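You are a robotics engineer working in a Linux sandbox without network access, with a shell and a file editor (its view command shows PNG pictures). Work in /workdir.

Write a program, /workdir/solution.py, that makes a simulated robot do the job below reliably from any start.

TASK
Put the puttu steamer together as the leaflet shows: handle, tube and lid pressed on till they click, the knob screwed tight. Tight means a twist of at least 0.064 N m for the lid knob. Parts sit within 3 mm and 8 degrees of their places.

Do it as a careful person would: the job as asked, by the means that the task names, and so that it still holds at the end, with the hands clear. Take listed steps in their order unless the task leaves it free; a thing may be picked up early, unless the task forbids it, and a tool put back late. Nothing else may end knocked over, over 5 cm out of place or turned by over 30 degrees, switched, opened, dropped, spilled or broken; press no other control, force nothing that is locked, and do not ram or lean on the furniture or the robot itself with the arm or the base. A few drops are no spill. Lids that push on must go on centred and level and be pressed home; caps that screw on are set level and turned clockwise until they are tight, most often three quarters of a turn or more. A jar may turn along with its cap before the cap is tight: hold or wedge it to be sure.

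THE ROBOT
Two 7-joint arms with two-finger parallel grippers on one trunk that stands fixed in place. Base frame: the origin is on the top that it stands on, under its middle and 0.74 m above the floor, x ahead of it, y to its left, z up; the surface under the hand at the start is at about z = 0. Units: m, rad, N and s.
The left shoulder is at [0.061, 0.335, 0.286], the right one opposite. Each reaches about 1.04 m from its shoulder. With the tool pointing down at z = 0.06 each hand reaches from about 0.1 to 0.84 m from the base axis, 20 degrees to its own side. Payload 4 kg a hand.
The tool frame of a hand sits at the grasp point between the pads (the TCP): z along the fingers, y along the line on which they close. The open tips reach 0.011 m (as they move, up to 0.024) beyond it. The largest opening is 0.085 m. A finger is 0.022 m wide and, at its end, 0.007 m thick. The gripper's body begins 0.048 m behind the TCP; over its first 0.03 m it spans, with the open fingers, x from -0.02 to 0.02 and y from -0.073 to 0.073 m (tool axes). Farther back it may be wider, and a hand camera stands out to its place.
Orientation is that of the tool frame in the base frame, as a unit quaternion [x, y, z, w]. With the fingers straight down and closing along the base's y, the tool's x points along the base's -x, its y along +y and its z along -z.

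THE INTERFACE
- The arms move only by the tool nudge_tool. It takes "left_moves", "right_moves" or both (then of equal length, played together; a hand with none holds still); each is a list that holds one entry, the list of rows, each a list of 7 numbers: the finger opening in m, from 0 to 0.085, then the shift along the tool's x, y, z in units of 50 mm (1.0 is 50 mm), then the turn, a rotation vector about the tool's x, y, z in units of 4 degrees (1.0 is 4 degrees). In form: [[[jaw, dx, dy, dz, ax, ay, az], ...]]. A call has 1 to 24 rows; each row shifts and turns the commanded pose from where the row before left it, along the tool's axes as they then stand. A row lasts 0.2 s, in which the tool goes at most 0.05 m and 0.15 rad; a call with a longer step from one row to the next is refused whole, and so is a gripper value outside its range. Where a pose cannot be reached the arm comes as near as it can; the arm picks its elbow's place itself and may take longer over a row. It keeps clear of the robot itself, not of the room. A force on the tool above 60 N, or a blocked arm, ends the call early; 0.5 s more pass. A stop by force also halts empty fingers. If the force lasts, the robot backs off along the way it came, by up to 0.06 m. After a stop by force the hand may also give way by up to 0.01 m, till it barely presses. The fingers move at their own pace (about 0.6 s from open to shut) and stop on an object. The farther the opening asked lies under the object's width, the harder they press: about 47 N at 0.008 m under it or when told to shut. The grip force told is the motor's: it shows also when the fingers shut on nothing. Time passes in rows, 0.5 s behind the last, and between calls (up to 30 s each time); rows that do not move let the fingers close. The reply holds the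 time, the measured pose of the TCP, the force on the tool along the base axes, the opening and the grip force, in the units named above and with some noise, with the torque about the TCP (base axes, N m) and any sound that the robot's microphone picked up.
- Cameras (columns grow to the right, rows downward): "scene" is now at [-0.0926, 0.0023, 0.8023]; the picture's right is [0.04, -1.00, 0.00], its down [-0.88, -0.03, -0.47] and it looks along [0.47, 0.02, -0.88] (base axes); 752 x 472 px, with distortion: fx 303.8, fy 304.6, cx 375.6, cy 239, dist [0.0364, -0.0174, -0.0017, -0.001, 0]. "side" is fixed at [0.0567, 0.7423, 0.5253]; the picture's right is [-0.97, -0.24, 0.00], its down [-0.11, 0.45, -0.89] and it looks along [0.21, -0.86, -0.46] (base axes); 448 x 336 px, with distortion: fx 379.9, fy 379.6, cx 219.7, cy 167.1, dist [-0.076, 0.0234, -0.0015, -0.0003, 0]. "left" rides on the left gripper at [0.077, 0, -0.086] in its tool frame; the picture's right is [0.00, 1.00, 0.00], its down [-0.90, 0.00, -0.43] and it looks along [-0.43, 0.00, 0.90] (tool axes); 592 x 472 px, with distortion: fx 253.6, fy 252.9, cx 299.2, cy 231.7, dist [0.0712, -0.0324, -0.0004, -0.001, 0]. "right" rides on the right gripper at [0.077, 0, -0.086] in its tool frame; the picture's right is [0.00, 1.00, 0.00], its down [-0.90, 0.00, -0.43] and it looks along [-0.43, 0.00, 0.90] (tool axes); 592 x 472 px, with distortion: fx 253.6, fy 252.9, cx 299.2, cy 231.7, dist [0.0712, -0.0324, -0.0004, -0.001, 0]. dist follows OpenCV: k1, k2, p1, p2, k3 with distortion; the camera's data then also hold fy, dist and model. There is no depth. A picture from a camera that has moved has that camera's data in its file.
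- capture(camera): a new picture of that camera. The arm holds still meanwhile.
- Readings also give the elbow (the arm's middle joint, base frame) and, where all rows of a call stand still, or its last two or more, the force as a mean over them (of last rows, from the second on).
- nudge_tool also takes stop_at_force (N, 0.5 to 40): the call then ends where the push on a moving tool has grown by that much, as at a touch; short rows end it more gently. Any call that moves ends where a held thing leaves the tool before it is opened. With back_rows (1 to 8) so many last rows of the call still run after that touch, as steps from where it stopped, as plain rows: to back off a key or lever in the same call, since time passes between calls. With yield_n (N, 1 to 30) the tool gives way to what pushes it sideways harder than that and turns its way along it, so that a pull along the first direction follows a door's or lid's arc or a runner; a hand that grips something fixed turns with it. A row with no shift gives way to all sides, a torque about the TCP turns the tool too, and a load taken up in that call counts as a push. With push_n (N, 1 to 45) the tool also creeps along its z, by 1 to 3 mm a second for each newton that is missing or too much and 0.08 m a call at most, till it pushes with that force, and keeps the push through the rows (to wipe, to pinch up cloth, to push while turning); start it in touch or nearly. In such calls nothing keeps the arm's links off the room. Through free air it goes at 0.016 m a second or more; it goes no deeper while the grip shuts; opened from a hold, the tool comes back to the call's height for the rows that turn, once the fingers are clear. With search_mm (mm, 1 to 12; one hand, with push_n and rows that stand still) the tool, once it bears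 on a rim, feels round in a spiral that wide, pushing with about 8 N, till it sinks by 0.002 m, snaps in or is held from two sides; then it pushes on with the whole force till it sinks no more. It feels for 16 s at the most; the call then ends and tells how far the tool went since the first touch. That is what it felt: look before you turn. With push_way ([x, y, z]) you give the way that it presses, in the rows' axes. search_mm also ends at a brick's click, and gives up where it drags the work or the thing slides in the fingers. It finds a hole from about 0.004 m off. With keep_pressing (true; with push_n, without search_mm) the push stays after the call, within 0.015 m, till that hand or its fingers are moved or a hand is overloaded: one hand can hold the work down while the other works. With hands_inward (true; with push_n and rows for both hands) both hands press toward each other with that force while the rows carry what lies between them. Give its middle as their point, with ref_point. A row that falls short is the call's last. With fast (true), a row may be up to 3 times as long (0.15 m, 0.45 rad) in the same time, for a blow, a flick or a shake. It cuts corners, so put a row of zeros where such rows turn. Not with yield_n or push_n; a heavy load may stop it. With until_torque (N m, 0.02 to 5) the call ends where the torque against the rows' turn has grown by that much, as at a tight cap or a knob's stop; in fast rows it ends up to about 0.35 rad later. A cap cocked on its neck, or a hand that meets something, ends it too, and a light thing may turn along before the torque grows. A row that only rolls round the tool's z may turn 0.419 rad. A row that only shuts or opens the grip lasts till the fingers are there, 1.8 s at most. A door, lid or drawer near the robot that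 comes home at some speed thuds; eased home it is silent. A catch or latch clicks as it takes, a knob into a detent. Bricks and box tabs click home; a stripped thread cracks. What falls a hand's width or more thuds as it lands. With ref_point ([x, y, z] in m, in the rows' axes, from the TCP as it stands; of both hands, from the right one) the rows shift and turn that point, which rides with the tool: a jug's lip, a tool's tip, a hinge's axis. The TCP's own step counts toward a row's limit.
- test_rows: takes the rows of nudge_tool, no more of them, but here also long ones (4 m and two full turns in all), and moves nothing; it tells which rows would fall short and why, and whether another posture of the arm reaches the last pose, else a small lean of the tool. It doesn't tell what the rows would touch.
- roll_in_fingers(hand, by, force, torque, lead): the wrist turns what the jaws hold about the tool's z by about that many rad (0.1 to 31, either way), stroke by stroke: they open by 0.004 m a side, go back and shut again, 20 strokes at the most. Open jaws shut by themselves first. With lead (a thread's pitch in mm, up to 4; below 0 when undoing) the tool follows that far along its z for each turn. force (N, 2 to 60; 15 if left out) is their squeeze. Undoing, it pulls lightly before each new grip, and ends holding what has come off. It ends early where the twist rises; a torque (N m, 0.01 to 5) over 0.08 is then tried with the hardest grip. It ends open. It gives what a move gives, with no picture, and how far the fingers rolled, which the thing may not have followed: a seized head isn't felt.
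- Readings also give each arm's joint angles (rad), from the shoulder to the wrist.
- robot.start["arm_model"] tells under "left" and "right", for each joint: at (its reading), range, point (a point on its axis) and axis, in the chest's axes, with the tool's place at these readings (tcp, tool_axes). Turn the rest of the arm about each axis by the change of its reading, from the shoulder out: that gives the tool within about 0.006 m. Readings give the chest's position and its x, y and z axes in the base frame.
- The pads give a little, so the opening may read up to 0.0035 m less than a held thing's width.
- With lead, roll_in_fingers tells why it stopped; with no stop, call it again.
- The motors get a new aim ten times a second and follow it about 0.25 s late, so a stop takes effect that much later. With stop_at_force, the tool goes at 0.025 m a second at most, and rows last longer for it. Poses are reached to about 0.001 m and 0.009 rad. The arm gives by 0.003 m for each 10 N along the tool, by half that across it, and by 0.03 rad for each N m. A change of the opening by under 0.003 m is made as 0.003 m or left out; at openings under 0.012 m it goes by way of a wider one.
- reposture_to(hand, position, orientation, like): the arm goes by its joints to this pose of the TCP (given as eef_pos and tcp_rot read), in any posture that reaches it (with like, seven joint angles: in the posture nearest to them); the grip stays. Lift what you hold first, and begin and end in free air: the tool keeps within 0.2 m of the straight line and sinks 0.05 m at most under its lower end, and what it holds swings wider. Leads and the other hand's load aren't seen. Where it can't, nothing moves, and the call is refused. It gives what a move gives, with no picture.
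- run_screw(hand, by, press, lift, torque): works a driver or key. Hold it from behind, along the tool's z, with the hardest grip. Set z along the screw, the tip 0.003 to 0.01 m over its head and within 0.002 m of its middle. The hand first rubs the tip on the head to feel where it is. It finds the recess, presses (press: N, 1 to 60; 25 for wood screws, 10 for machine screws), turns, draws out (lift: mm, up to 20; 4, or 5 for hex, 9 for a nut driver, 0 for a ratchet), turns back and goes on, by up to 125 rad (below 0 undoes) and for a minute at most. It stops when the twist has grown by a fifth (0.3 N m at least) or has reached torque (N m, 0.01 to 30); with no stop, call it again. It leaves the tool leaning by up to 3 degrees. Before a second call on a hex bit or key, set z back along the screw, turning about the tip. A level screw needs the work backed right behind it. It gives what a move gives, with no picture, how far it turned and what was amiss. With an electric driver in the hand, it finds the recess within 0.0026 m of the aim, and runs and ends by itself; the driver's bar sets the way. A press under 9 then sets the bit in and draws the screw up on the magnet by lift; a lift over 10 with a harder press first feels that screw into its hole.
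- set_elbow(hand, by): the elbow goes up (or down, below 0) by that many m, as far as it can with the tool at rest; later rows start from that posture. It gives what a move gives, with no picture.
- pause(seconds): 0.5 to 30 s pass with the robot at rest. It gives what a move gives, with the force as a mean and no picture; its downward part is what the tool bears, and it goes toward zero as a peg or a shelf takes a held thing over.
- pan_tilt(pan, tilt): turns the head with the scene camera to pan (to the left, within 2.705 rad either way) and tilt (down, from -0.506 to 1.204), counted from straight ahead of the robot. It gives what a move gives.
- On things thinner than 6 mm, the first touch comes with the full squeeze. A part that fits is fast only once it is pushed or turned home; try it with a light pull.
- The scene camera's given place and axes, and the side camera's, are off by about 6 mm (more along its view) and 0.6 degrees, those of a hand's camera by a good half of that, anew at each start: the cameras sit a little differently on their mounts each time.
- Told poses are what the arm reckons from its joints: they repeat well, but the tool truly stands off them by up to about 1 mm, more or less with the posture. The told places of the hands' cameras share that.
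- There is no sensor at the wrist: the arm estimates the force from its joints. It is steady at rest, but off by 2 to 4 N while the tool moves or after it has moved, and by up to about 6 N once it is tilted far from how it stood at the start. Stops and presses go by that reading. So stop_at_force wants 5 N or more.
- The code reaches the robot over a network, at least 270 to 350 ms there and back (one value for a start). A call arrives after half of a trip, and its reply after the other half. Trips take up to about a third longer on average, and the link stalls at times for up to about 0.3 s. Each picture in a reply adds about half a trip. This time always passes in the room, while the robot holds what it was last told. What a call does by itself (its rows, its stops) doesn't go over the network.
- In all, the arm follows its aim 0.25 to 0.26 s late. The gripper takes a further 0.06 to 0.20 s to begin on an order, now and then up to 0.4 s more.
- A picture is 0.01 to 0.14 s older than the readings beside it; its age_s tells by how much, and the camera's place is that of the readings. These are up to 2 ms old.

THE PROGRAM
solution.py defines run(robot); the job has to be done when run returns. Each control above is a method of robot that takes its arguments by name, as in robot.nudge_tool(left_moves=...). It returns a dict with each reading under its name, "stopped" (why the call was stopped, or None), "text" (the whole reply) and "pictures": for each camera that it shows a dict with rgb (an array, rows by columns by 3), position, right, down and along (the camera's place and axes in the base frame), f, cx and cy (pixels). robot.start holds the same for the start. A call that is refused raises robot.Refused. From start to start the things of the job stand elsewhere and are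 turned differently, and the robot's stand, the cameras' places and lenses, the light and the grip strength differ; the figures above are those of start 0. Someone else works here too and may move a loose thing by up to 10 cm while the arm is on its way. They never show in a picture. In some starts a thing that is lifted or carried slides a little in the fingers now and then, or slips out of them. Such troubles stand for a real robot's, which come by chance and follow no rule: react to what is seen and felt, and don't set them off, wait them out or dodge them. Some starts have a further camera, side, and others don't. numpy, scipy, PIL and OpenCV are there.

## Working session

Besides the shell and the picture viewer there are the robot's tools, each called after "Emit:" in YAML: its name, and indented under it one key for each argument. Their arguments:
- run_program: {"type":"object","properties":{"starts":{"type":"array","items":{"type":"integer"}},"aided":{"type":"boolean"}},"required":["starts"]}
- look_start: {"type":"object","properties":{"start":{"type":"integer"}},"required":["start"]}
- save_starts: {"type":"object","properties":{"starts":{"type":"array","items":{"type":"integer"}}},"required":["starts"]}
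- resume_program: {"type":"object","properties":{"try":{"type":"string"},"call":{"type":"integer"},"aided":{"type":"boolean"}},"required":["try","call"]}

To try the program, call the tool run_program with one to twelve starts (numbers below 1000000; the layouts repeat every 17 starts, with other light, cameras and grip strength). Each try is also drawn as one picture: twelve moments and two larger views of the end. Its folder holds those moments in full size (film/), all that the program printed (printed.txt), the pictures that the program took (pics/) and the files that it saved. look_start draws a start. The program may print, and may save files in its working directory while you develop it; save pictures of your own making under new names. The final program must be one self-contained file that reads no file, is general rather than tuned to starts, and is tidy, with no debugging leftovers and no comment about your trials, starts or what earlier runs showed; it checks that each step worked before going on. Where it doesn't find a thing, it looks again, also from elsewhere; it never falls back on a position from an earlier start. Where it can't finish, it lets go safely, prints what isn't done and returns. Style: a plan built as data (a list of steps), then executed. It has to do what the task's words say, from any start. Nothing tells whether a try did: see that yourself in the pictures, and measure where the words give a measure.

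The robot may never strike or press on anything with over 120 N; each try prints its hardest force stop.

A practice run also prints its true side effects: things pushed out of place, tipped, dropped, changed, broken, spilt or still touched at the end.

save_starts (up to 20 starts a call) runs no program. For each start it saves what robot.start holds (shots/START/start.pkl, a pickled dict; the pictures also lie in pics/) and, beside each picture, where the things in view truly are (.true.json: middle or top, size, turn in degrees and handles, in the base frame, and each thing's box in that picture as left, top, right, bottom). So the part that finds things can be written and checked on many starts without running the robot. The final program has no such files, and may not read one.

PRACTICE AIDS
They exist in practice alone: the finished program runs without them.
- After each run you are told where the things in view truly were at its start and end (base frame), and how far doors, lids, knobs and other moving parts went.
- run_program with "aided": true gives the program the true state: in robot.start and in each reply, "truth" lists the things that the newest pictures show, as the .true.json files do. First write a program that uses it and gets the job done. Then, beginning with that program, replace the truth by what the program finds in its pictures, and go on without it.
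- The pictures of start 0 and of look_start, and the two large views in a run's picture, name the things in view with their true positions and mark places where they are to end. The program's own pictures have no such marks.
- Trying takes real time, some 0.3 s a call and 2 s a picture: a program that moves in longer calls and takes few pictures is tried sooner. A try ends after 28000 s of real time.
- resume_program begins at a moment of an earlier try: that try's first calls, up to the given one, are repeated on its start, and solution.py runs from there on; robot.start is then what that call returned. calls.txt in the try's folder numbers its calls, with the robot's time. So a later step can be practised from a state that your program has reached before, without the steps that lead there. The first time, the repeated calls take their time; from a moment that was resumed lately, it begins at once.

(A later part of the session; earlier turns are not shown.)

```bash
cd /workdir; cat src/m_hands.py src/o_plan.py; cat src/c_parts.py
```

```text
# ---------------------------------------------------------------- taking, passing and setting down

Grasp = namedtuple("Grasp", "cost tool width opening")
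Target = namedtuple("Target", "poses lift")

SPINS = np.array([turn(Z, angle) for angle in np.arange(24) * 15 * DEG])


def spins(name):
    """The turns about a thing's own axis that make no difference to it."""
    return SPINS[:1] if name in ("handle", "shaft") else SPINS


@functools.cache
def grasps(name):
    """The ways to hold a thing, with the tool's pose in the thing's axes, the most wanted first."""
    found = []
    for pinch in PINCHES[name]:
        width, opening = pinch.width * MM, pinch.opening * MM
        for lean, side in itertools.product(pinch.leans, (1, -1)):
            way = rotation(pinch.closing * lean * DEG) @ pinch.way
            tool = pose(np.array(pinch.point) * MM - way * (fingertip(width) - pinch.bite * MM),
                        frame(way, side * np.cross(pinch.closing, way)))
            if way[2] < -0.5:
                lowest = apply(tool, hand_balls(width)[:, :3])[:, 2].min()
                tool = shifted(tool, max(0, 2.3 * MM - lowest) * Z)
            balls = carried(tool[None], hand_balls(opening))[0]
            if name not in SHAPES or (SHAPES[name].distance(balls[:, :3]) - balls[:, 3]).min() > 1.5 * MM:
                found.append(Grasp(pinch.cost + min(abs(lean - pinch.leans[0]), 90) / 25 + 0.4 * tool[2, 0],
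                                   tool, width, opening))
    return sorted(found, key=lambda grasp: grasp.cost)


def cheapest(options):
    return min(options, key=lambda option: option.cost, default=None)


class Hands:
    """Picks parts up, passes them from hand to hand and sets them down."""

    def __init__(self, rig, eyes):
        self.rig, self.room, self.eyes, self.arms = rig, rig.room, eyes, rig.arms

    def go(self, options):
        """Travel to the start of the first of these options that can be reached."""
        for option in options[:3]:
            if option.arm.travel(option.q, option.stages):
                return option
        raise Trouble("an arm finds no way")

    def leaves(self, arm, grasp, target, since=None):
        """The ways to bring a part in this grasp to its target and let go."""
        return arm.options(grasp, target.poses @ grasp.tool, pose(target.lift * Z), leaving=True, since=since)

    def choose(self, name, target):
        """The best way to take a part: to its target, else to the other hand, else only to a better spot."""
        direct, spare = [], []
        for grasp in grasps(name):
            if direct and grasp.cost + 2.5 > cheapest(direct).cost:
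                break
            for arm in (arm for arm in self.arms if arm.claim is None):
                tools = self.room.poses[name] @ spins(name) @ grasp.tool
                for take in arm.options(grasp, tools, pose(0.08 * Z), (name,))[:1]:
                    leave = cheapest(self.leaves(arm, grasp, target, take.q))
                    if leave:
                        direct.append(take._replace(cost=take.cost + leave.cost - grasp.cost))
                    else:
                        spare.append(take)
        passable = (take for take in sorted(spare, key=lambda take: take.cost)
                    if any(self.partners(take.arm.other, name, take.grasp, target)))
        if take := cheapest(direct) or next(passable, None) or cheapest(spare):
            return take
        raise Crowded(f"no hand can get at the {name}")

    def fetch(self, name, target, views):
        """Pick a part up; the arm that holds it."""
        take = self.choose(name, target)
        arm, grasp = take.arm, take.grasp._replace(tool=inverse(self.room.poses[name]) @ take.stages[2])
        arm.grip(grasp.opening)
        self.go([take])
        arm.move(take.stages[1])
        if views:
            self.eyes.confirm(name, views + self.eyes.snap(arm.hand))
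        else:
            self.eyes.spot(name, *self.eyes.snap(arm.hand), within=0.015)
        self.close_on(arm, grasp, self.room.poses[name])
        T = self.room.poses.pop(name)
        arm.load = Load(name, inverse(arm.tool) @ T, grasp, T[:3, :3])
        arm.move(shifted(arm.aimed, 0.03 * Z), 0.006)
        arm.withdraw()
        return arm

    def close_on(self, arm, grasp, T):
        """Bring the open fingers round a thing at this pose and shut them on it."""
        tool = T @ grasp.tool
        arm.place(backed(tool, 0.022))
        if arm.feel(tool, 0.004, 9) and gap(arm.tool, tool)[0] > 2.5 * MM:
            raise Trouble("the fingers met something on their way")
        arm.grip(0)
        if abs(arm.width - grasp.width) > 4 * MM:
            arm.grip(grasp.opening)
            raise Trouble("the fingers did not close on the thing as planned")

    def partners(self, taker, name, held, target):
        """The grasps with which an arm can take a part out of the other hand and bring it to its target."""
        giving = np.vstack([*carried(np.array([backed(held.tool, d) for d in (0, 0.02)]), hand_balls(held.opening)),
                            carried(held.tool[None], hand_balls(held.width))[0]])
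        for grasp in grasps(name):
            tools = spins(name) @ grasp.tool
            room = np.min([apart(carried(backed(tools, back), hand_balls(opening)), giving).min(1) for back, opening in
                           ((0, grasp.width), (0, grasp.opening), (0.02, grasp.opening))], 0)
            if room.max() > 2 * MM and self.leaves(taker, grasp, target):
                for k in np.argsort(-room)[:2]:
                    if room[k] > 2 * MM:
                        yield grasp._replace(tool=tools[k])

    def meeting(self, giver, grasp):
        """A posture for each arm in which the other hand faces the held part with this grasp, or None."""
        taker, fixed, opened = giver.other, self.rig.fixed, hand_balls(grasp.opening)
        places = np.array(list(itertools.product((0.28, 0.36, 0.44), (-0.15, 0, 0.15), (0.14, 0.22, 0.3, 0.38))))
        turns = frame(directions((90, 115, 140), 12)[:, None], directions((20, 70, 110, 160), 3)).reshape(-1, 3, 3)
        mine = pose(places[:, None], turns).reshape(-1, 4, 4)
        theirs = mine @ giver.load.place @ grasp.tool
        cost = 4 * mine[:, 2, 3] + sum(angle_between(tools[:, :3, 2], (0.3, -arm.side, -0.3)) ** 2
                                       for arm, tools in ((giver, mine), (taker, theirs)))
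        for group in np.array_split(np.argsort(cost)[:3000], 10):
            group = group[giver.hand_room(backed(mine[group], 0.03), giver.bulk(), fixed) > ROOMY]
            group = group[giver.hand_room(mine[group], giver.bulk(), fixed) > ROOMY]
            group = group[taker.hand_room(backed(theirs[group], 0.07), opened, fixed) > ROOMY]
            giving = giver.reach(mine[group], [backed(mine[group], 0.05)], fixed)
            taking = taker.reach(backed(theirs[group], 0.07), [theirs[group]], fixed)
            total = giving.cost + taking.cost + cost[group]
            for k in np.argsort(total)[:np.isfinite(total).sum()]:
                links = taker.sweep(taking.q[k], [theirs[group[k]]], opened[-20:])
                if apart(links, giver.balls(giving.q[k])).min() > ROOMY:
                    return giving.q[k], taking.q[k]
        return None

    def hand_over(self, giver, target):
        """Pass the held part to the other hand, which holds it in a better way; that hand's arm."""
        taker, name, held = giver.other, giver.load.name, giver.grasp
        plans = ((grasp, self.meeting(giver, grasp)) for grasp in self.partners(taker, name, held, target))
        grasp, postures = next((plan for plan in itertools.islice(plans, 6) if plan[1]), (None, None))
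        if grasp is None or not giver.travel(postures[0]):
            raise Misheld(f"the hands cannot meet to pass the {name}")
        giver.claim = giver.balls()
        taker.grip(grasp.opening)
        if not taker.travel(postures[1]):
            raise Misheld(f"the hands cannot meet to pass the {name}")
        self.eyes.gauge(giver, self.eyes.snap(*HANDS), steamer=False)
        taker.move(backed(giver.held @ grasp.tool, 0.04))
        self.eyes.gauge(giver, self.eyes.snap(*HANDS), steamer=False)
        self.close_on(taker, grasp, giver.held)
        taker.load = Load(name, inverse(taker.tool) @ giver.held, grasp)
        giver.release(held.opening)
        giver.withdraw()
        return taker

    def bring(self, arm, target):
        """Carry the held part to above its target; the option by which it goes on."""
        for _ in range(2):
            if options := self.leaves(arm, arm.grasp, target):
                return self.go(options)
            arm = self.hand_over(arm, target)
        raise Misheld(f"the {arm.load.name} cannot be brought to its place")

    def free_spot(self, name, side, lay=np.eye(3)):
        """A target where a part can lie in this way on the bare table, away from everything and on this side."""
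        places = np.array(list(itertools.product(np.arange(0.25, 0.5, 0.02), np.arange(-0.5, 0.5, 0.02), [0])))
        room = np.min([shape.distance(apply(inverse(T), places + 5 * MM * Z)) - (0.07 if other != "board" else 0)
                       for other, shape, T in self.room.things(but=(name,))], 0)
        room = np.minimum(room, np.minimum(places[:, 1] - self.room.right, self.room.left - places[:, 1]) - 0.08)
        merit = np.minimum(room, 0.06) - 0.05 * length(places - (0.4, 0.42 * side, 0))
        under = np.r_[(lay @ SHAPES[name].centre)[:2], (SHAPES[name].points @ lay[2]).min()]
        return Target(pose(places[merit.argmax()] + 7 * MM * Z) @ SPINS @ pose(-under, lay), 0.08)

    def set_down(self, arm, target):
        """Stand the held part on the table and let go."""
        option = self.bring(arm, target)
        arm, name = option.arm, option.arm.load.name
        arm.place(shifted(option.stages[1], 0.006 * Z))
        arm.feel(shifted(option.stages[1], -0.016 * Z))
        self.room.poses[name] = arm.held
        arm.release(option.grasp.opening)
        arm.withdraw()

    def put_aside(self, arm):
        """Set the held part down on a free spot: upright if this hand can do that, else as it lay."""
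        targets = [self.free_spot(arm.load.name, side, lay)
                   for lay in (np.eye(3), arm.load.lay) for side in (arm.side, 0, -arm.side)]
        self.set_down(arm, next((target for target in targets if self.leaves(arm, arm.grasp, target)), targets[0]))


# ---------------------------------------------------------------- the plan

Step = namedtuple("Step", "text action arguments", defaults=((),))

PLAN = [
    Step("survey the table", Job.survey),
    Step("keep the tube from rolling away", Job.secure, ("tube",)),
    Step("calibrate the cameras", Job.calibrate),
    Step("make room for the handle", Job.make_room),
    Step("set the handle on its tab", Job.put_on, ("handle",)),
    Step("press the handle on till it clicks", Job.press_home, ("handle",)),
    Step("set the gasket on the neck", Job.put_on, ("ring",)),
    Step("push the gasket down onto its ledge", Job.press_home, ("ring",)),
    Step("lay the steam disc on the neck", Job.put_on, ("disc",)),
    Step("set the tube over the neck", Job.put_on, ("tube",)),
    Step("press the tube on till it clicks", Job.press_home, ("tube",)),
    Step("slide the sleeve onto the tube", Job.put_on, ("sleeve",)),
    Step("see that the tube is still home", Job.press_home, ("tube",)),
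    Step("set the lid on the tube", Job.put_on, ("lid",)),
    Step("press the lid on till it clicks", Job.press_home, ("lid",)),
    Step("set the knob on its stud", Job.put_on, ("knob",)),
    Step("screw the knob tight", Job.screw_tight, ("knob",)),
    Step("take the hands clear", Job.clear_hands),
]
ATTEMPTS = 8


def carry_out(job, step):
    """Try a step till its own checks pass; tells whether they did."""
    misheld = False
    for attempt in range(ATTEMPTS):
        try:
            if attempt:
                job.recover(afresh=misheld or attempt % 3 == 0)
            step.action(job, *step.arguments)
            return True
        except (Trouble, job.rig.robot.Refused) as trouble:
            print(f"{step.text}: {trouble}")
            misheld = isinstance(trouble, Misheld)
    return False


def run(robot):
    job = Job(robot)
    for number, step in enumerate(PLAN):
        if not carry_out(job, step):
            carry_out(job, PLAN[-1])
            print("Not done:", "; ".join(step.text for step in PLAN[number:-1] or PLAN[-1:]))
            return
    print("The steamer is put together.")


# ---------------------------------------------------------------- the steamer's parts (sizes in mm)

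def pipe(inner, outer, height):
    return Lathe([(inner, 0), (outer, 0), (outer, height), (inner, height)])


SHAPES = {
    "pot": Shape(
        Lathe([(0, 0), (42, 0), (52, 6), (60, 14), (64, 24), (65, 34), (63.6, 44), (60.3, 54), (54, 64), (47.5, 72),
               (36, 79), (28, 82), (30, 82), (30, 87.5), (23, 87.5), (23, 112), (20.2, 112), (20.2, 85.5), (0, 85.5)]),
        block(59, 88, -9, 9, 52.5, 57.7), block(79.4, 84.4, -7, 7, 57.7, 75.6)),
    "handle": Shape(
        Prism([rectangle(-8, 8, -13, 13), rectangle(-2.9, 2.9, -7.4, 7.4)[::-1]], 0, 21.6),
        Prism([[(8, -7.2), (92.4, -11.5), (101.4, -7), (101.4, 7), (92.4, 11.5), (8, 7.2)]], 0.6, 16.6)),
    "ring": Shape(pipe(23.2, 29, 9)),
    "disc": Shape(Lathe([(0, 0), (18.5, 0), (18.5, 6.7), (22.3, 6.7), (22.3, 9), (6, 9), (6, 25), (0, 25)])),
    "tube": Shape(Lathe([(23.4, 0), (26, 0), (26, 38), (28.4, 38), (28.4, 42.5), (26, 42.5), (26, 140), (23.4, 140)])),
    "sleeve": Shape(pipe(26.7, 30, 58)),
    "lid": Shape(Lathe([(26.4, 0), (29.4, 0), (29.4, 12), (2.5, 12), (2.5, 20), (0, 20), (0, 10), (26.4, 10)])),
    "knob": Shape(Lathe([(2.8, 0), (7.7, 0), (7.7, 10), (12.6, 10), (12.6, 19.7), (0, 22), (0, 9), (2.8, 9)])),
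    "board": Shape(block(-85, 85, -125, 125, 0, 10), pitch=20 * MM),
    "leaflet": Shape(Moved(Prism([[(0, 0), (191, 0), (135, 265)]], -210, 210), turn(X, 90 * DEG)), pitch=20 * MM),
}

# An upright tube mirrors the table: only its mouth has the colour of steel.
MOUTH = Lathe([(0, 139), (26, 139), (26, 140), (0, 140)]).skin(4 * MM)

# Only its stem tells the disc from the rim of the neck.
STEM = Shape(Lathe([(0, 12), (6, 12), (6, 25), (0, 25)]))

FINISHES = {"leaflet": "paper", "pot": "steel", "tube": "steel", "ring": "orange", "sleeve": "brown",
            "handle": "black", "lid": "steel", "disc": "steel", "knob": "black", "board": "board"}
THINGS = ("leaflet", "pot", "tube", "ring", "sleeve", "handle", "lid", "disc", "knob")
STANDING = ("leaflet", "pot", "board")
ROUND = ("ring", "disc", "tube", "sleeve", "lid", "knob")
EITHER_WAY = ("ring", "sleeve")
CLICKING = ("handle", "tube", "lid")


def swerve(name, A, B):
    """By how much two poses of a thing differ in their turn; a round part's turn about its own axis is none."""
    angle = angle_between(A[:3, 2], B[:3, 2]) if name in ROUND else gap(A, B)[1]
    return min(angle, np.pi - angle) if name in EITHER_WAY else angle


def tipped(tilts, step):
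    """The axes of a round part at these tilts, in directions a step apart (degrees)."""
    return [rotation(heading(angle) * tilt * DEG) for tilt in tilts
            for angle in np.linspace(0, 2 * np.pi, max(1, round(360 * np.sin(tilt * DEG) / step)), endpoint=False)]


def turned(yaws, rolls=(0,)):
    return [rotation(Z * yaw * DEG) @ rotation(X * roll * DEG) for roll in rolls for yaw in yaws]


WAYS_TO_LIE = {
    "leaflet": turned(range(-18, 19, 3)), "board": turned(range(0, 180, 5)), "pot": turned(range(0, 360, 10)),
    "handle": turned(range(0, 360, 6), (0, 90, 180, 270)), "tube": tipped((0, 91, 180), 8),
    "ring": tipped((0, 18, 36), 16), "sleeve": tipped((0, 14, 90), 15), "lid": tipped((0, 18, 36, 90, 162), 18),
    "disc": tipped((0, 28, 60, 135, 160), 22), "knob": tipped((0, 25, 66, 90, 155, 180), 24),
}

# Where each part goes: how far out from the pot's axis; the height of its foot where it begins to engage, where it
# counts as on, where it can be let go and where it is home; and by how much it may stand higher since it is soft.
Seat = namedtuple("Seat", "out entry on loose home give", defaults=(0,))
SEATS = {name: Seat(*np.array(sizes) * MM) for name, sizes in {
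    "handle": (82, 75.6, 71.5, 61.5, 58), "ring": (0, 112, 113.8, 109.5, 87.5, 3), "disc": (0, 112, 108.6, 105.3, 105.3),
    "tube": (0, 114.3, 107, 98, 97), "sleeve": (0, 237, 143, 139.5, 139.5), "lid": (0, 237, 232.6, 228.3, 227),
    "knob": (0, 248, 245.8, 243.5, 239.5)}.items()}

# Where the pads may meet a thing: the point between them, its width there, the opening to come with, how far the
# tips go past the point, the fingers' leans from straight down (degrees, the most wanted first) and a cost.
Pinch = namedtuple("Pinch", "point width opening bite leans cost closing way", defaults=(0, Y, -Z))
PINCHES = {
    "handle": [Pinch((0, 0, 15), 26, 46, 6, (0, 20, -20, 45, -45, 135, 180, 225)),
               Pinch((55, 0, 8), 22, 44, 4, (0, 45, -45, 135, 180, 225), 2),
               Pinch((55, 0, 8), 16, 40, 5, (0, 30, -30, 150, 180, 210), 2, Z, Y)],
    "ring": [Pinch((0, 26.1, 5), 7, 25, 2.7, (0,)), Pinch((0, 26.1, 5), 7, 25, 2.7, (20,), 6)],
    "disc": [Pinch((0, 0, 19), 12, 32, 6, (0, 20, 45, 70, 90)), Pinch((0, 0, 3), 37, 60, 3, (180,), 2),
             Pinch((0, 0, 8), 44.6, 66, 4, (0, 30, 60, 90, 120, 150, 180), 3)],
    "tube": [Pinch((0, 0, 100), 52, 85, 12, (60, 75, 45, 90, 120)), Pinch((0, 0, 130), 52, 80, 10, (0, 25)),
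             Pinch((0, 0, 72), 52, 85, 12, (75, 60, 90, 120), 1), Pinch((0, 0, 14), 52, 80, 10, (180, 135, 90), 2)],
    "sleeve": [Pinch((0, 0, 50), 60, 82, 8, (0, 25)), Pinch((0, 0, 36), 60, 85, 9, (45, 65, 90, 120), 1)],
    "lid": [Pinch((0, 0, 7), 58.8, 82, 4, (0, 180)), Pinch((0, 0, 7), 58.8, 82, 6, (45, 90, 135), 2)],
    "knob": [Pinch((0, 0, 16), 26, 46, 4.5, (0, 25, 45, 65)), Pinch((0, 0, 5), 15.4, 38, 2.5, (180,), 2),
             Pinch((0, 0, -1), 15.4, 38, 6, (160,), 3), Pinch((0, 0, -7), 15.4, 38, 11, (135,), 4),
             Pinch((0, 0, 15), 26, 46, 4, (90, 135, 180), 3)],
    "neck": [Pinch((0, 0, 102), 46, 70, 6, (25, 40, 55))],
    "shaft": [Pinch((145, 0, 66), 23, 44, 6, (0, 30, -30, 55))],
    "stack": [Pinch((0, 0, 119), 52, 80, 10, (70, 80)), Pinch((0, 0, 212), 52, 80, 10, (90, 80), 1)],
}

# Where a hand can hold the steamer while a part has its turn.
HOLDS = {"handle": "neck", "ring": "shaft", "disc": "shaft", "tube": "shaft", "sleeve": "stack", "lid": "stack",
         "knob": "stack"}

# How the fingertips press a part home: their opening and the height of its top over its foot.
Press = namedtuple("Press", "opening top")
PRESSES = {"handle": Press(0, 22 * MM), "ring": Press(49 * MM, 8.5 * MM), "tube": Press(42 * MM, 140 * MM),
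           "lid": Press(30 * MM, 12 * MM)}
```

```bash
cd /workdir; cat src/g_arm.py src/f_room.py
```

```text
# ---------------------------------------------------------------- moving the arms

ROOMY = 0.02
HEADROOM = 0.05

Load = namedtuple("Load", "name place grasp lay", defaults=(np.eye(3),))
Reach = namedtuple("Reach", "cost q")
Option = namedtuple("Option", "cost arm grasp q stages")


class Arm:
    """One arm: its readings, what it holds, and moves that keep clear of the room and the other arm."""

    SWIVELS = (0.0, 0.35, -0.35, 0.7, -0.7, 1.1, -1.1)

    def __init__(self, rig, hand):
        self.rig, self.room, self.hand = rig, rig.room, hand
        start = rig.robot.start
        self.chain = Chain(start["arm_model"][hand], pose(start["chest position"], np.array(start["chest axes"]).T))
        self.side = np.sign(self.chain.shoulder[1])
        self.jaw, self.load, self.claim, self.aim = WIDEST, None, None, None
        rest = pose((0.40, self.side * 0.37, 0.53), frame((0.8, 0, -0.6), X))
        self.rest = self.chain.solve(rest[None], np.zeros(1), np.ones(1))[0][0]

    other = property(lambda self: next(a for a in self.rig.arms if a is not self))
    q = property(lambda self: np.array(self.reading("joint angles")))
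    tool = property(lambda self: pose(self.reading("eef_pos"), Rotation.from_quat(self.reading("tcp_rot")).as_matrix()))
    width = property(lambda self: self.reading("gripper_width"))
    aimed = property(lambda self: self.tool if self.aim is None else self.aim)
    held = property(lambda self: self.tool @ self.load.place)
    grasp = property(lambda self: self.load.grasp._replace(tool=inverse(self.load.place)))

    def reading(self, name):
        return self.rig.readings[f"{self.hand}_{name}"]

    def bulk(self, loaded=True):
        """The hand's balls in the tool's axes, with what it holds."""
        balls = hand_balls(round(self.width, 3))
        if self.load is None or not loaded:
            return balls
        skin = apply(self.load.place, SHAPES[self.load.name].skin(12 * MM))
        return np.vstack([balls, np.c_[skin, np.full(len(skin), 2 * MM)]])

    def balls(self, q=None, bulk=None):
        """All of the arm's balls in the base's axes, as it stands or in another posture."""
        joints, _, tools = self.chain.forward((self.q if q is None else q)[None])
        hand = carried(self.tool[None] if q is None else tools, self.bulk() if bulk is None else bulk)
        return np.vstack([arm_balls(joints)[0], hand[0]])

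    def sweep(self, q, stages, bulk):
        """The balls that the arm takes up as it goes on from a posture through these poses."""
        postures = itertools.accumulate(stages, lambda q, T: self.chain.settle(q[None], T[None])[0][0], initial=q)
        return np.vstack([self.balls(q, bulk) for q in postures])

    def obstacles(self, as_it_stands=False):
        """The rest of the robot; the other arm is taken to be at rest unless it has claimed a space."""
        other = self.other
        taken = other.balls() if as_it_stands else other.balls(other.rest) if other.claim is None else other.claim
        return np.vstack([self.rig.fixed, taken])

    def clearance(self, balls, obstacles, but=(), floor=HEADROOM):
        return np.minimum(self.room.clearance(balls, but, floor), apart(balls, obstacles))

    def link_room(self, joints, tools, obstacles):
        """The clearance of the upper arm and the forearm, also from the hand."""
        links = arm_balls(joints)
        palm = tools[:, None, :3, 3] - tools[:, None, :3, 2] * np.array([0.02, 0.09, 0.16])[:, None]
        fold = (length(palm[:, :, None] - links[:, None, :6, :3]) - 0.15).min((1, 2))
        return np.minimum(self.clearance(links[:, 2:], obstacles, floor=0).min(1), fold)

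    def hand_room(self, tools, bulk, obstacles, but=(), floor=HEADROOM):
        """The clearance of the hand's bulk at each pose, told up to a little over what counts as roomy."""
        hulls, groups = bundles(bulk)
        near = (self.clearance(carried(tools, hulls), obstacles, but, floor) < 1.5 * ROOMY)[:, groups]
        clear = np.full(near.shape, 1.5 * ROOMY)
        if near.any():
            clear[near] = self.clearance(carried(tools, bulk)[near], obstacles, but, floor)
        return np.minimum(clear.min(1), 1.5 * ROOMY)

    def raised(self, tools, bulk, obstacles):
        """Each pose lifted into free air, or as near to that as it gets."""
        rises = shifted(tools[:, None], np.arange(0, 0.16, 0.02)[:, None] * Z)
        room = self.hand_room(rises.reshape(-1, 4, 4), bulk, obstacles).reshape(rises.shape[:2])
        return rises[np.arange(len(tools)), np.minimum(room, ROOMY).round(3).argmax(1)]

    def reach(self, goals, also=(), obstacles=None, since=None):
        """For each goal the cheapest posture that can go on through the poses in also, and its cost."""
        obstacles = self.obstacles() if obstacles is None else obstacles
        choices = np.array(list(itertools.product(range(len(goals)), self.SWIVELS, (1, -1)))).reshape(-1, 3)
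        index = choices[:, 0].astype(int)
        q, ok = self.chain.solve(goals[index], choices[:, 1], choices[:, 2])
        worst = np.full(len(q), np.inf)
        going = q.copy()
        for stage in (goals, *also):
            live = np.flatnonzero(ok)
            going[live], there = self.chain.settle(going[live], stage[index[live]], 0 if stage is goals else 5)
            joints, _, tools = self.chain.forward(going[live])
            margin = np.minimum((self.chain.slack(going[live]) - 0.06) / 0.25,
                                (self.link_room(joints, tools, obstacles) - ROOMY) / 0.03)
            ok[live] = there & (margin > 0) & (abs(going[live, 5]) > 0.15)
            worst[live] = np.minimum(worst[live], margin)
        way = abs(q - (self.q if since is None else since))
        cramped = np.clip(0.25 - self.chain.forward(q)[0][:, 5, 0], 0, None) + 0.1 * np.clip(abs(q[:, 4]) - 1.6, 0, None)
        cost = (0.5 * way.max(1) + 0.1 * way.sum(1) + 0.8 * choices[:, 1] ** 2 + 8 * cramped
                + 2 * np.clip(1 - worst, 0, 1))
        cost = np.where(ok, cost, np.inf).reshape(len(goals), 2 * len(self.SWIVELS))
        return Reach(cost.min(1), q[cost.argmin(1) + cost.shape[1] * np.arange(len(goals))])

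    def options(self, grasp, tools, onward, but=(), leaving=False, since=None):
        """The ways to come to one of these poses with open fingers and make a motion, or the reverse; best first."""
        obstacles, opened, shut = self.obstacles(), hand_balls(grasp.opening), hand_balls(grasp.width)
        for bulk, back in ((opened, 0), (shut, 0), (opened, 0.015), (opened, 0.035)):
            tools = tools[self.hand_room(backed(tools, back), bulk, obstacles, but, 0) > 0.8 * MM]
        tools = tools[self.hand_room(onward @ tools, shut, obstacles, but, 0) > 0.8 * MM]
        if not len(tools):
            return []
        narrow = np.clip(1 - self.hand_room(tools, opened, obstacles, (*but, "board"), -1) / 0.015, 0, 1)
        before = backed(tools, 0.05)
        stages = [self.raised(before, opened, obstacles), before, tools, onward @ tools][::-1 if leaving else 1]
        reach = self.reach(stages[0], stages[1:], obstacles, since)
        cost = grasp.cost + reach.cost + 4 * narrow
        return [Option(cost[k], self, grasp, reach.q[k], [stage[k] for stage in stages])
                for k in np.argsort(cost) if np.isfinite(cost[k])]

    def route(self, goal):
        """Postures that lead from here to the goal through free air, or None."""
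        bulk, obstacles = self.bulk(), self.obstacles(True)

        def room(q):
            joints, _, tools = self.chain.forward(q)
            return np.minimum(self.link_room(joints, tools, obstacles), self.hand_room(tools, bulk, obstacles))

        ends = np.array([self.q, goal])
        at_ends = room(ends)
        if at_ends[1] < 0:
            return None

        def free(a, b):
            q = np.linspace(a, b, 2 + int(abs(b - a) @ (25, 25, 20, 20, 15, 15, 5)))
            needed = np.clip(at_ends - 2 * MM + 0.05 * abs(q[:, None] - ends).max(2), None, ROOMY).min(1)
            return (room(q[::4]) > needed[::4]).all() and (room(q) > needed).all()

        tools = self.chain.forward(ends)[2]
        hints = [self.chain.settle(ends, shifted(tools, lift * Z))[0] for lift in (0.06, 0.14, 0.24)]
        return connect(*ends, free, hints, (self.chain.low + 0.08, self.chain.high - 0.08), self.rig.dice)

    def travel(self, goal, onward=()):
        """Go by the joints to a posture, if there is a way; the other arm makes room, also for the onward poses."""
        other = self.other
        if other.claim is None and apart(self.sweep(goal, onward, self.bulk()), other.balls()).min() < 0.05:
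            other.park()
        return self.cross(goal) or (other.claim is None and other.park() and self.cross(goal))

    def park(self):
        """Go to rest at the side; tells whether the arm moved."""
        return abs(self.q - self.rest).max() > 0.05 and self.cross(self.rest)

    def cross(self, goal):
        """Follow a route to a posture, planning anew if the arm strays from it; tells whether it got there."""
        for _ in range(3):
            route = self.route(goal)
            if route is None or self.follow(route):
                return route is not None
        return False

    def follow(self, route):
        stops = [route[0], *(q for a, b in itertools.pairwise(route)
                             for q in np.linspace(a, b, 2 + int(abs(b - a).max() / 0.9))[1:])]
        for here, there in itertools.pairwise(stops):
            if abs(self.q - here).max() > 0.4:
                return False
            self.swing_to(there)
        return True

    def swing_to(self, q, splits=2):
        T = self.chain.forward(q[None])[2][0]
        try:
            self.call("reposture_to", hand=self.hand, position=T[:3, 3].tolist(), like=q.tolist(),
                      orientation=Rotation.from_matrix(T[:3, :3]).as_quat().tolist())
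            self.aim = T
        except self.rig.robot.Refused:
            if splits:
                self.swing_to((self.q + q) / 2, splits - 1)
                self.swing_to(q, splits - 1)
            else:
                self.move(T)

    def move(self, goal, step=0.02, still=0, **options):
        """Take the tool straight to a pose; tells whether a touch ended the move."""
        start = self.aimed
        distance, angle = gap(start, goal)
        count = int(max(1, np.ceil(distance / step), np.ceil(angle / 0.1)))
        poses = [between(start, goal, k / count) for k in range(count + 1)]
        steps = [untwist(inverse(a) @ b) for a, b in itertools.pairwise(poses)] + [np.zeros(6)] * still
        rows = [[float(self.jaw), *(v[:3] / 0.05).tolist(), *(v[3:] / (4 * DEG)).tolist()] for v in steps]
        touched = any(self.call("nudge_tool", **{f"{self.hand}_moves": [rows[k:k + 24]]}, **options)
                      for k in range(0, len(rows), 24))
        self.aim = None if touched or "push_n" in options else goal
        return touched

    def place(self, goal):
        """Take the tool to a pose in free air as exactly as the arm can."""
        for _ in range(3):
            self.move(goal, 0.01)
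            distance, angle = gap(self.tool, goal)
            if distance < 0.9 * MM and angle < 0.6 * DEG:
                return
            self.aim = None

    def feel(self, goal, step=MM, force=6):
        """Move gently to a pose; tells whether a touch came first."""
        return self.move(goal, step, stop_at_force=force)

    def push(self, force, **options):
        """Press straight down."""
        self.move(self.aimed, still=3, push_n=force, push_way=(-self.tool[2, :3]).tolist(), **options)

    def centre_wrist(self):
        self.follow([self.q, np.r_[self.q[:6], 0]])

    def ease(self):
        """Take back what the arm gives under a downward push."""
        if self.reading("ft_force")[2] > 6:
            self.move(shifted(self.aimed, 0.25 * MM * self.reading("ft_force")[2] * Z))

    def grip(self, opening):
        self.jaw = opening
        self.move(self.aimed)

    def release(self, opening):
        self.ease()
        self.load = None
        self.grip(opening)

    def withdraw(self):
        """Leave a tight spot: an empty hand backs away along its fingers, then the hand rises into free air."""
        obstacles, self.claim = self.obstacles(True), None
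        if self.load is None and self.hand_room(self.tool[None], self.bulk(), obstacles)[0] < ROOMY / 2:
            self.move(backed(self.tool, 0.05))
        for _ in range(2):
            free = self.raised(self.tool[None], self.bulk(), obstacles)[0]
            if gap(self.tool, free)[0] > MM:
                self.move(free)

    def call(self, control, **arguments):
        """Run a control; tells whether it ended at a touch, and raises where it ended badly."""
        self.aim = None
        reply = self.rig.call(control, **arguments)
        stopped = reply["stopped"] or ""
        if self.load and ("left the tool" in stopped or self.width < 0.4 * self.load.grasp.width):
            name, self.load = self.load.name, None
            raise Trouble(f"the {name} left the fingers")
        faults = [key for key in reply if "out of reach" in key or "leant on" in key]
        touched = "changed by as much" in stopped or "torque grew" in stopped
        if faults or (stopped and not touched and "left the tool" not in stopped and "search_mm" not in arguments):
            raise Trouble(f"the {self.hand} arm stopped: {stopped or faults[0]}")
        return touched


def connect(start, goal, free, hints, limits, dice):
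    """A free way between two postures: straight, by a pair of hinted postures, or where two random trees meet."""
    def shortened(way):
        if len(way) < 3:
            return way
        return way[:1] + shortened(way[next(k for k in range(len(way) - 1, 0, -1) if k == 1 or free(way[0], way[k])):])

    for way in ([start, goal], *([start, *np.clip(pair, *limits), goal] for pair in hints)):
        if all(free(a, b) for a, b in itertools.pairwise(way)):
            return shortened(way)
    trees = [[[start]], [[goal]]]
    for k in range(300):
        mine, theirs = trees[k % 2], trees[1 - k % 2]
        aim = np.clip(start + dice.random() * (goal - start) + dice.normal(0, 0.3 + k / 300, 7), *limits)
        branch = min(mine, key=lambda way: length(way[-1] - aim))
        tip = branch[-1] + (aim - branch[-1]) * min(1, dice.uniform(0.15, 0.9) / length(aim - branch[-1]))
        if not free(branch[-1], tip):
            continue
        mine.append(branch + [tip])
        meet = min(theirs, key=lambda way: length(way[-1] - tip))
        if free(tip, meet[-1]):
            return shortened((mine[-1] + meet[::-1])[::1 if k % 2 == 0 else -1])
    return None


class Rig:
    """The robot's two arms, its newest readings and the sounds that it has heard."""

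    def __init__(self, robot, room):
        self.robot, self.room = robot, room
        self.readings, self.sounds = dict(robot.start), []
        self.dice = np.random.default_rng(0)
        self.arms = [Arm(self, hand) for hand in HANDS]
        self.fixed = np.vstack([MAST, *(foot_balls(arm.chain) for arm in self.arms)])

    def call(self, control, **arguments):
        reply = getattr(self.robot, control)(**arguments)
        self.readings.update(reply)
        if reply.get("heard"):
            self.sounds.append(str(reply["heard"]))
        return reply


# ---------------------------------------------------------------- what is known of the room

class Trouble(Exception):
    """Something went wrong that a fresh attempt may mend."""


class Misheld(Trouble):
    """The held part cannot go to its place as it sits in the fingers."""


class Crowded(Trouble):
    """A part lies where no hand can get at it."""


class Room:
    """The table's bounds and the poses of what stands on it."""

    DEPTH, SHELF_DEPTH, SHELF_HEIGHT = 0.8, 0.37, 0.77

    def __init__(self):
        self.back, self.right, self.left = 0.62, -0.55, 0.6
        self.boards = []
        self.poses = {}
        self.mounted = {}
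        self.steamer = SHAPES["pot"]

    bounds = property(lambda self: np.array([(self.back - self.DEPTH, self.right), (self.back, self.left)]))

    def mount(self, name, place):
        """Count a part to the steamer, at a place in the pot's axes, or (with None) no longer."""
        self.poses.pop(name, None)
        self.mounted.pop(name, None)
        if place is not None:
            self.mounted[name] = place
        self.steamer = Shape(SHAPES["pot"], *(Moved(SHAPES[n], T) for n, T in self.mounted.items()))

    def note(self, name, T):
        """Take a better pose of a thing; a round part keeps its turn about its own axis, which does not show."""
        old = self.poses[name][:3, :3]
        self.poses[name] = pose(T[:3, 3], swing(old[:, 2], T[:3, 2]) @ old) if name in ROUND else T

    def mount_if_on(self, name, T):
        """Count a part to the steamer if at this pose it is on its way home; tells whether it is."""
        seat, (x, y, z) = SEATS[name], (inverse(self.seat(name, 0)) @ T)[:3, 3]
        if np.hypot(x, y) < 3 * MM and swerve(name, T, self.poses["pot"]) < 10 * DEG and seat.home - 4 * MM < z < seat.on:
            self.mount(name, pose((seat.out, 0, seat.home if z < seat.home + 2.5 * MM else z)))
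        return name in self.mounted

    def loosen(self, name):
        T = self.poses["pot"] @ self.mounted[name]
        self.mount(name, None)
        self.poses[name] = T

    def shape(self, name):
        return self.steamer if name == "pot" else SHAPES[name]

    def things(self, but=()):
        named = [*self.poses.items(), *(("board", T) for T in self.boards)]
        return [(name, self.shape(name), T) for name, T in named if name not in but]

    def solids(self, but=()):
        """The shapes and poses of the things that may hide a part."""
        return [(shape, T) for _, shape, T in self.things((*but, "board", "leaflet"))]

    def centre(self, name):
        return apply(self.poses[name], self.shape(name).centre)

    def dots(self, name):
        """A thing's skin as balls without a radius."""
        points = apply(self.poses[name], self.shape(name).points)
        return np.c_[points, np.zeros(len(points))]

    def seat(self, name, height):
        """The pose of a part on the line along which it goes on, at a height over the table."""
        return self.poses["pot"] @ pose((SEATS[name].out, 0, height))

    def clearance(self, balls, but=(), floor=0.0):
        """How far each ball is from the table, the walls, the wall shelf and the things (0.05 m at most)."""
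        (x, y, z), r = np.moveaxis(balls[..., :3], -1, 0), balls[..., 3]
        shelf = np.maximum(self.back - self.SHELF_DEPTH - x, self.SHELF_HEIGHT - z)
        d = np.minimum.reduce([z - floor, self.back - x, y - self.right, self.left - y, shelf]) - r
        for name, shape, T in self.things(but):
            near = length(balls[..., :3] - apply(T, shape.centre)) - r < shape.radius + 0.05
            if near.any():
                off = shape.distance(apply(inverse(T), balls[near][:, :3])) - r[near]
                d[near] = np.minimum(d[near], off - (10 * MM if name == "leaflet" else 0))
        return np.minimum(d, 0.05)


def apart(balls, others):
    """How far each ball is from the other balls (0.05 m at most)."""
    def gaps(a, b):
        return cdist(a[:, :3], b[:, :3]) - a[:, 3:] - b[:, 3]

    flat, (hulls, groups) = balls.reshape(-1, 4), bundles(others)
    near, d = gaps(flat, hulls) < 0.05, np.full(len(flat), 0.05)
    for k in np.flatnonzero(near.any(0)):
        d[near[:, k]] = np.minimum(d[near[:, k]], gaps(flat[near[:, k]], others[groups == k]).min(1))
    return d.reshape(balls.shape[:-1])
```

```bash
cd /workdir; cat dev/lg.sh dev/ar.sh; cat dev/spy.py; cat dev/force.py; ls runs/034_start50 runs/034_start38; grep -n -i "heard\|snap\|click\|pop" runs/034_start50/log.txt | cut -c1-200 | head -30
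```

```text
#!/bin/bash
# compact view of a run's log: lg.sh folder [from] [to]
sed 's/lead999//g; s/l1.00 //g; s/nudge_tool //; s/stopped in row [0-9]* ([a-z]* hand): the force on the tool changed by as much.*/TOUCH/; s/stop_at_force/saf/; s/  */ /g' /workdir/runs/$1/log.txt | awk -v a=${2:-0} -v b=${3:-99999} '$1>=a && $1<=b' | cut -c1-${W:-210}
#!/bin/bash
# ar.sh folder pattern before after
grep -B${3:-8} -A${4:-3} -E "$2" /workdir/runs/$1/log.txt | sed 's/lead999//g; s/l1.00 //g; s/nudge_tool //; s/stopped in row [0-9]* ([a-z]* hand): the force on the tool changed by as much.*/TOUCH/; s/stopped in row.*left the tool.*/LEFT/; s/stopped in row.*torque grew.*/TWIST/; s/stop_at_force/saf/; s/  */ /g' | cut -c1-${W:-180}


# ==== practice logging only ====
import pickle, time, traceback
KEY={'pot':'puttu pot','handle':'pot handle','ring':'gasket ring','disc':'steam disc','tube':'puttu tube','sleeve':'wooden grip sleeve','lid':'tube lid','knob':'lid knob','leaflet':'puttu steamer leaflet'}
np.set_printoptions(precision=1,suppress=True,linewidth=200)
class S:
    n=0;t=0;truth={};views=[];snaps=[];depth=0;job=None;log=open('log.txt','w');replies=[];stop=None
def L(*a):
    S.log.write(f'{S.n:3d} {S.t:4.0f} '+' '*S.depth+' '.join(str(x) for x in a)+'\n');S.log.flush()
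class Proxy:
    def __init__(p,r):
        p.r=r;p.Refused=r.Refused;p.start=r.start;p.note(r.start)
    def note(p,r):
        for t in r.get('truth') or []:
            for k,n in KEY.items():
                if n==t['name']: S.truth[k]=dict(t,at=S.n)
        S.t=r.get('time_s',S.t)
    def __getattr__(p,name):
        def f(**k):
            S.n+=1
            try: r=getattr(p.r,name)(**k)
            except p.Refused as e: L('REFUSED',name,str(e)[:200]);raise
            p.note(r);S.replies.append((S.n,name,k,{a:b for a,b in r.items() if a not in('pictures','truth')}))
            extra={a:b for a,b in r.items() if not a.startswith(('left_','right_','chest','head','text','truth','pictures','time_s')) and b and 'joints allow' not in a}
            opts={a:b for a,b in k.items() if a in('stop_at_force','push_n','search_mm','by')}
            if extra or opts:
                h=k.get('hand') or ('left' if 'left_moves' in k else 'right')
                L(' >',name,h,opts,f"z {r[h+'_eef_pos'][2]*1e3:.1f} F",np.array(r[h+'_ft_force']),f"w {r[h+'_gripper_width']*1e3:.1f}",str(extra)[:420]) if h+'_eef_pos' in r else L(name,extra)
            return r
        return f
def err(name,T):
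    t=S.truth.get(name)
    if not t: return ''
    if name=='pot':
        yaw=t['yaw']*DEG;c=np.array(t['centre'])-0.0115*heading(yaw)
        return f"e{(T[:2,3]-c[:2])*1e3} yaw{wrap(np.arctan2(T[1,0],T[0,0])-yaw)/DEG:+.1f}"+('' if t['at']>=S.n-1 else '(old)')
    return f"e{(apply(T,SHAPES[name].centre)-t['centre'])*1e3} tilt {angle_between(T[:3,2],Z)/DEG:.1f}/{t['tilt']:.1f}"+('' if t['at']>=S.n-1 else '(old)')
def bname(b): return next((k for k,s in SHAPES.items() if s is b.shape),'pot')
def bdesc(b):
    if b is None: return 'None'
    n=bname(b);return f"{n} s{b.support:.2f} w{b.weakest:.2f} l{b.likeness:.2f} ev{b.evidence:.0f} lead{min(b.lead,999):.0f} @{b.centre*1e3} "+(err(n,b.T) if n in KEY and n!='leaflet' else '')
_view=Cameras.view
def view(self,picture,camera):
    v=_view(self,picture,camera);v.index=len(S.views)
    S.views.append(dict(n=S.n,camera=camera,told=v.told,balls=np.float32(v.balls),picture={k:x for k,x in picture.items() if k!='rgb'},truth=dict(S.truth)));return v
Cameras.view=view
def pack(a):
    if isinstance(a,View): return ('view',a.index)
    if isinstance(a,Arm): return ('arm',a.hand)
    if isinstance(a,(list,tuple)) and a and isinstance(a[0],View): return ('views',[v.index for v in a])
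    return tuple(a) if isinstance(a,tuple) else a
def state():
    j=S.job;r=j.room
    return dict(n=S.n,poses=dict(r.poses),mounted=dict(r.mounted),boards=list(r.boards),table=(r.back,r.right,r.left),mounts=dict(j.eyes.mounts),truth=dict(S.truth),
        readings={k:v for k,v in j.rig.readings.items() if k not in('pictures','truth')},loads=[a.load and (a.load.name,a.load.place,tuple(a.load.grasp)) for a in j.rig.arms])
def wrapm(cls,name,after=None,snap=False,show=True):
    f=getattr(cls,name)
    def g(self,*a,**k):
        if snap: S.snaps.append(dict(state(),what=name,args=[pack(x) for x in a],kw=k,extra=(self.name,pack(self.views),self.shunned) if cls is Search else None))
        tag=f'#{len(S.snaps)-1}' if snap else ''
        if show: L(name,tag,*[x for x in a if isinstance(x,str)],*[x.hand for x in a if isinstance(x,Arm)],f'cpu{time.process_time():.0f}')
        S.depth+=1
        try: r=f(self,*a,**k)
        except Trouble as e:
            if not getattr(e,'told',0): L('!! TROUBLE',e);e.told=1
            raise
        finally: S.depth-=1
        if after: after(self,r,tag,*a,**k)
        return r
    setattr(cls,name,g)
_fit=fit;last=[]
def fit(bodies,views,*a,**k):
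    _fit(bodies,views,*a,**k);last[:]=bodies
    if S.showfit: L('.',' | '.join(bdesc(b) for b in bodies if bname(b)!='board'),len(views))
S.showfit=False
def loud(cls,name):
    f=getattr(cls,name)
    def g(*a,**k):
        old,S.showfit=S.showfit,True
        try: return f(*a,**k)
        finally: S.showfit=old
    setattr(cls,name,g)
def quiet(f):
    def g(*a,**k):
        old,S.showfit=S.showfit,False
        try: return f(*a,**k)
        finally: S.showfit=old
    return g
best_fit=quiet(best_fit)
for m in ('fitted','refined'): setattr(Search,m,quiet(getattr(Search,m)))
for m in ('gauge','confirm','examine','calibrate'): loud(Eyes,m)
_find=Search.find
wrapm(Search,'find',lambda s,r,tag,*a,**k:s.name!='board' and L('find',tag,s.name,len(s.views),'->',bdesc(r)),True,False)
_spied=Search.find;_measure=Search.measure
def measure(self,*a,**k):
    Search.find=_find
    try: return _measure(self,*a,**k)
    finally: Search.find=_spied
Search.measure=measure
wrapm(Search,'measure',lambda s,r,tag,*a,**k:L('meas',tag,s.name,len(s.views),'->',bdesc(r)),True,False)
for m in ('gauge','confirm'): wrapm(Eyes,m,None,True)
wrapm(Eyes,'examine',lambda s,r,tag,name,*a:L(' =',r,s.room.mounted[name][:3,3]*1e3 if r else ''),True)
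wrapm(Eyes,"stirs",lambda s,r,*a:L(" =",r),True);wrapm(Eyes,"mistaken",lambda s,r,*a:r and L(" MISTAKEN"),False,False)
wrapm(Eyes,'calibrate',lambda s,r,*a:L('mounts',*[(c,untwist(T)*np.r_[[1e3]*3,[1/DEG]*3]) for c,T in s.mounts.items()]))
for m in ('locate','inspect','roam'): wrapm(Eyes,m)
wrapm(Hands,'close_on',lambda s,r,tag,arm,grasp,T:L(f'  held {arm.hand} w{arm.width*1e3:.1f}/{grasp.width*1e3:.1f} lean{angle_between(grasp.tool[:3,2],-Z)/DEG:.0f} tilt{angle_between(arm.tool[:3,2],-Z)/DEG:.0f} off',untwist(inverse(T@grasp.tool)@arm.tool)[:3]*1e3),False,False)
for m in ('hand_over','set_down'): wrapm(Hands,m)
wrapm(Hands,'choose',None,True,False)
wrapm(Job,'roomy_turn',lambda s,r,tag:L('turn',round(r/DEG)),False,False)
for m in ('recover','engage'): wrapm(Job,m)
wrapm(Job,'stroke',lambda s,r,tag,arm,*a:L('stroke',round(r[0],2),r[1],np.round(arm.q[2:],2).tolist()),False,False)
ATTEMPTS=6
_carry=carry_out
def carry_out(job,step):
    S.job=job;L('=====',step.text,f'cpu{time.process_time():.0f}');return _carry(job,step)
_print=print
def print(*a,**k):
    L('PRINT',*a);_print(*a,**k)
_run=run
def run(robot):
    try: _run(Proxy(robot))
    except Exception: L(traceback.format_exc());raise
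    finally: import resource;L('rss',resource.getrusage(0).ru_maxrss//1024,'cpu',time.process_time());pickle.dump(dict(views=S.views,snaps=S.snaps,replies=S.replies,start={k:v for k,v in robot.start.items() if k!='pictures'}),open('spy.pkl','wb'))


# ==== practice only: fault injection, by layout ====
POTS={0:[0.238,-0.027],1:[0.315,-0.092],2:[0.228,-0.1],3:[0.217,-0.078],4:[0.299,-0.084],5:[0.191,0.112],6:[0.248,-0.095],7:[0.342,0.067],8:[0.319,-0.073],9:[0.249,0.031],10:[0.336,-0.071],11:[0.311,-0.09],12:[0.252,-0.0],13:[0.231,-0.011],14:[0.296,0.106],15:[0.233,-0.007],16:[0.24,0.052]}
FAULTS={0:'bias ring',1:'retake disc',2:'tube knob',4:'lid disc',5:'sleeve knob',9:'ring lid',11:'handle tube',16:'disc knob',
        3:'sleeve lid',7:'handle ring',10:'tube disc',12:'knob',13:'ring',14:'lid',15:'sleeve',6:'disc',8:'handle'}
todo=set()
_swing=Arm.swing_to
def swing_to(self,q,splits=2):
    if self.load and self.load.name in todo:
        name=self.load.name;todo.remove(name);_swing(self,(self.q+q)/2)
        L('INJECTED DROP',name,self.held[:3,3]*1e3);self.load=None;self.grip(min(WIDEST,self.width+0.012));self.grip(0)
        raise Trouble(f'the {name} left the fingers')
    _swing(self,q,splits)
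Arm.swing_to=swing_to
_over=Job.over_seat
def over_seat(self,arm,height):
    T=_over(self,arm,height)
    return shifted(T,1.9*MM*self.room.poses['pot'][:3,0]) if 'bias' in todo and arm.load.name=='handle' else T
Job.over_seat=over_seat
def _retake(job):
    room=job.room
    if 'retake' in todo:
        todo.remove('retake');room.loosen('handle');room.mount_if_on=lambda *a:False
        views=job.eyes.locate('handle');del room.mount_if_on;seat=SEATS['handle']
        job.pick_up('handle',Target(room.seat('handle',seat.loose+3*MM)@spins('handle'),seat.entry-seat.loose+0.04),views)
_run2=run
def run(robot):
    t=next(t for t in robot.start['truth'] if t['name']=='puttu pot');c=np.array(t['centre'])-0.0115*heading(t['yaw']*DEG)
    n=min(POTS,key=lambda n:length(c[:2]-POTS[n]));todo.update(FAULTS[n].split());import os;L('layout',n,todo,os.getcwd())
    PLAN.insert(next(i for i,s in enumerate(PLAN) if s.action is Job.press_home),Step('RETAKE',_retake))
    _run2(robot)
runs/034_start38:
calls.txt
film.png
log.txt
printed.txt
solution.py
spy.pkl

runs/034_start50:
calls.txt
film.png
log.txt
printed.txt
solution.py
spy.pkl
62:119  256 ===== press the handle on till it clicks cpu86
73:146  309  > nudge_tool right {'push_n': 28} z 104.0 F [ 0.1 -5.6 27.8] w 0.0 {'heard': 'snap'}
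195:355  686  > nudge_tool right {'push_n': 28} z 201.8 F [-2.4 -1.  23.9] w 51.2 {'heard': 'snap'}
204:361  693 ===== press the tube on till it clicks cpu124
255:447  846  > nudge_tool right {'push_n': 20} z 248.1 F [ 1.1 -3.7 20.6] w 58.5 {'heard': 'snap'}
263:453  851 ===== press the lid on till it clicks cpu137
273:478  905  > nudge_tool left {} z 133.4 F [ 1.2 -0.8  0.7] w 38.5 {'heard': 'thud'}
307:551 1046   > nudge_tool right {'stop_at_force': 5} z 281.5 F [1.  0.1 2.2] w 25.5 {'stopped': "stopped in row 8 (right hand): the force on the tool changed by as much as was asked; the commanded p
```

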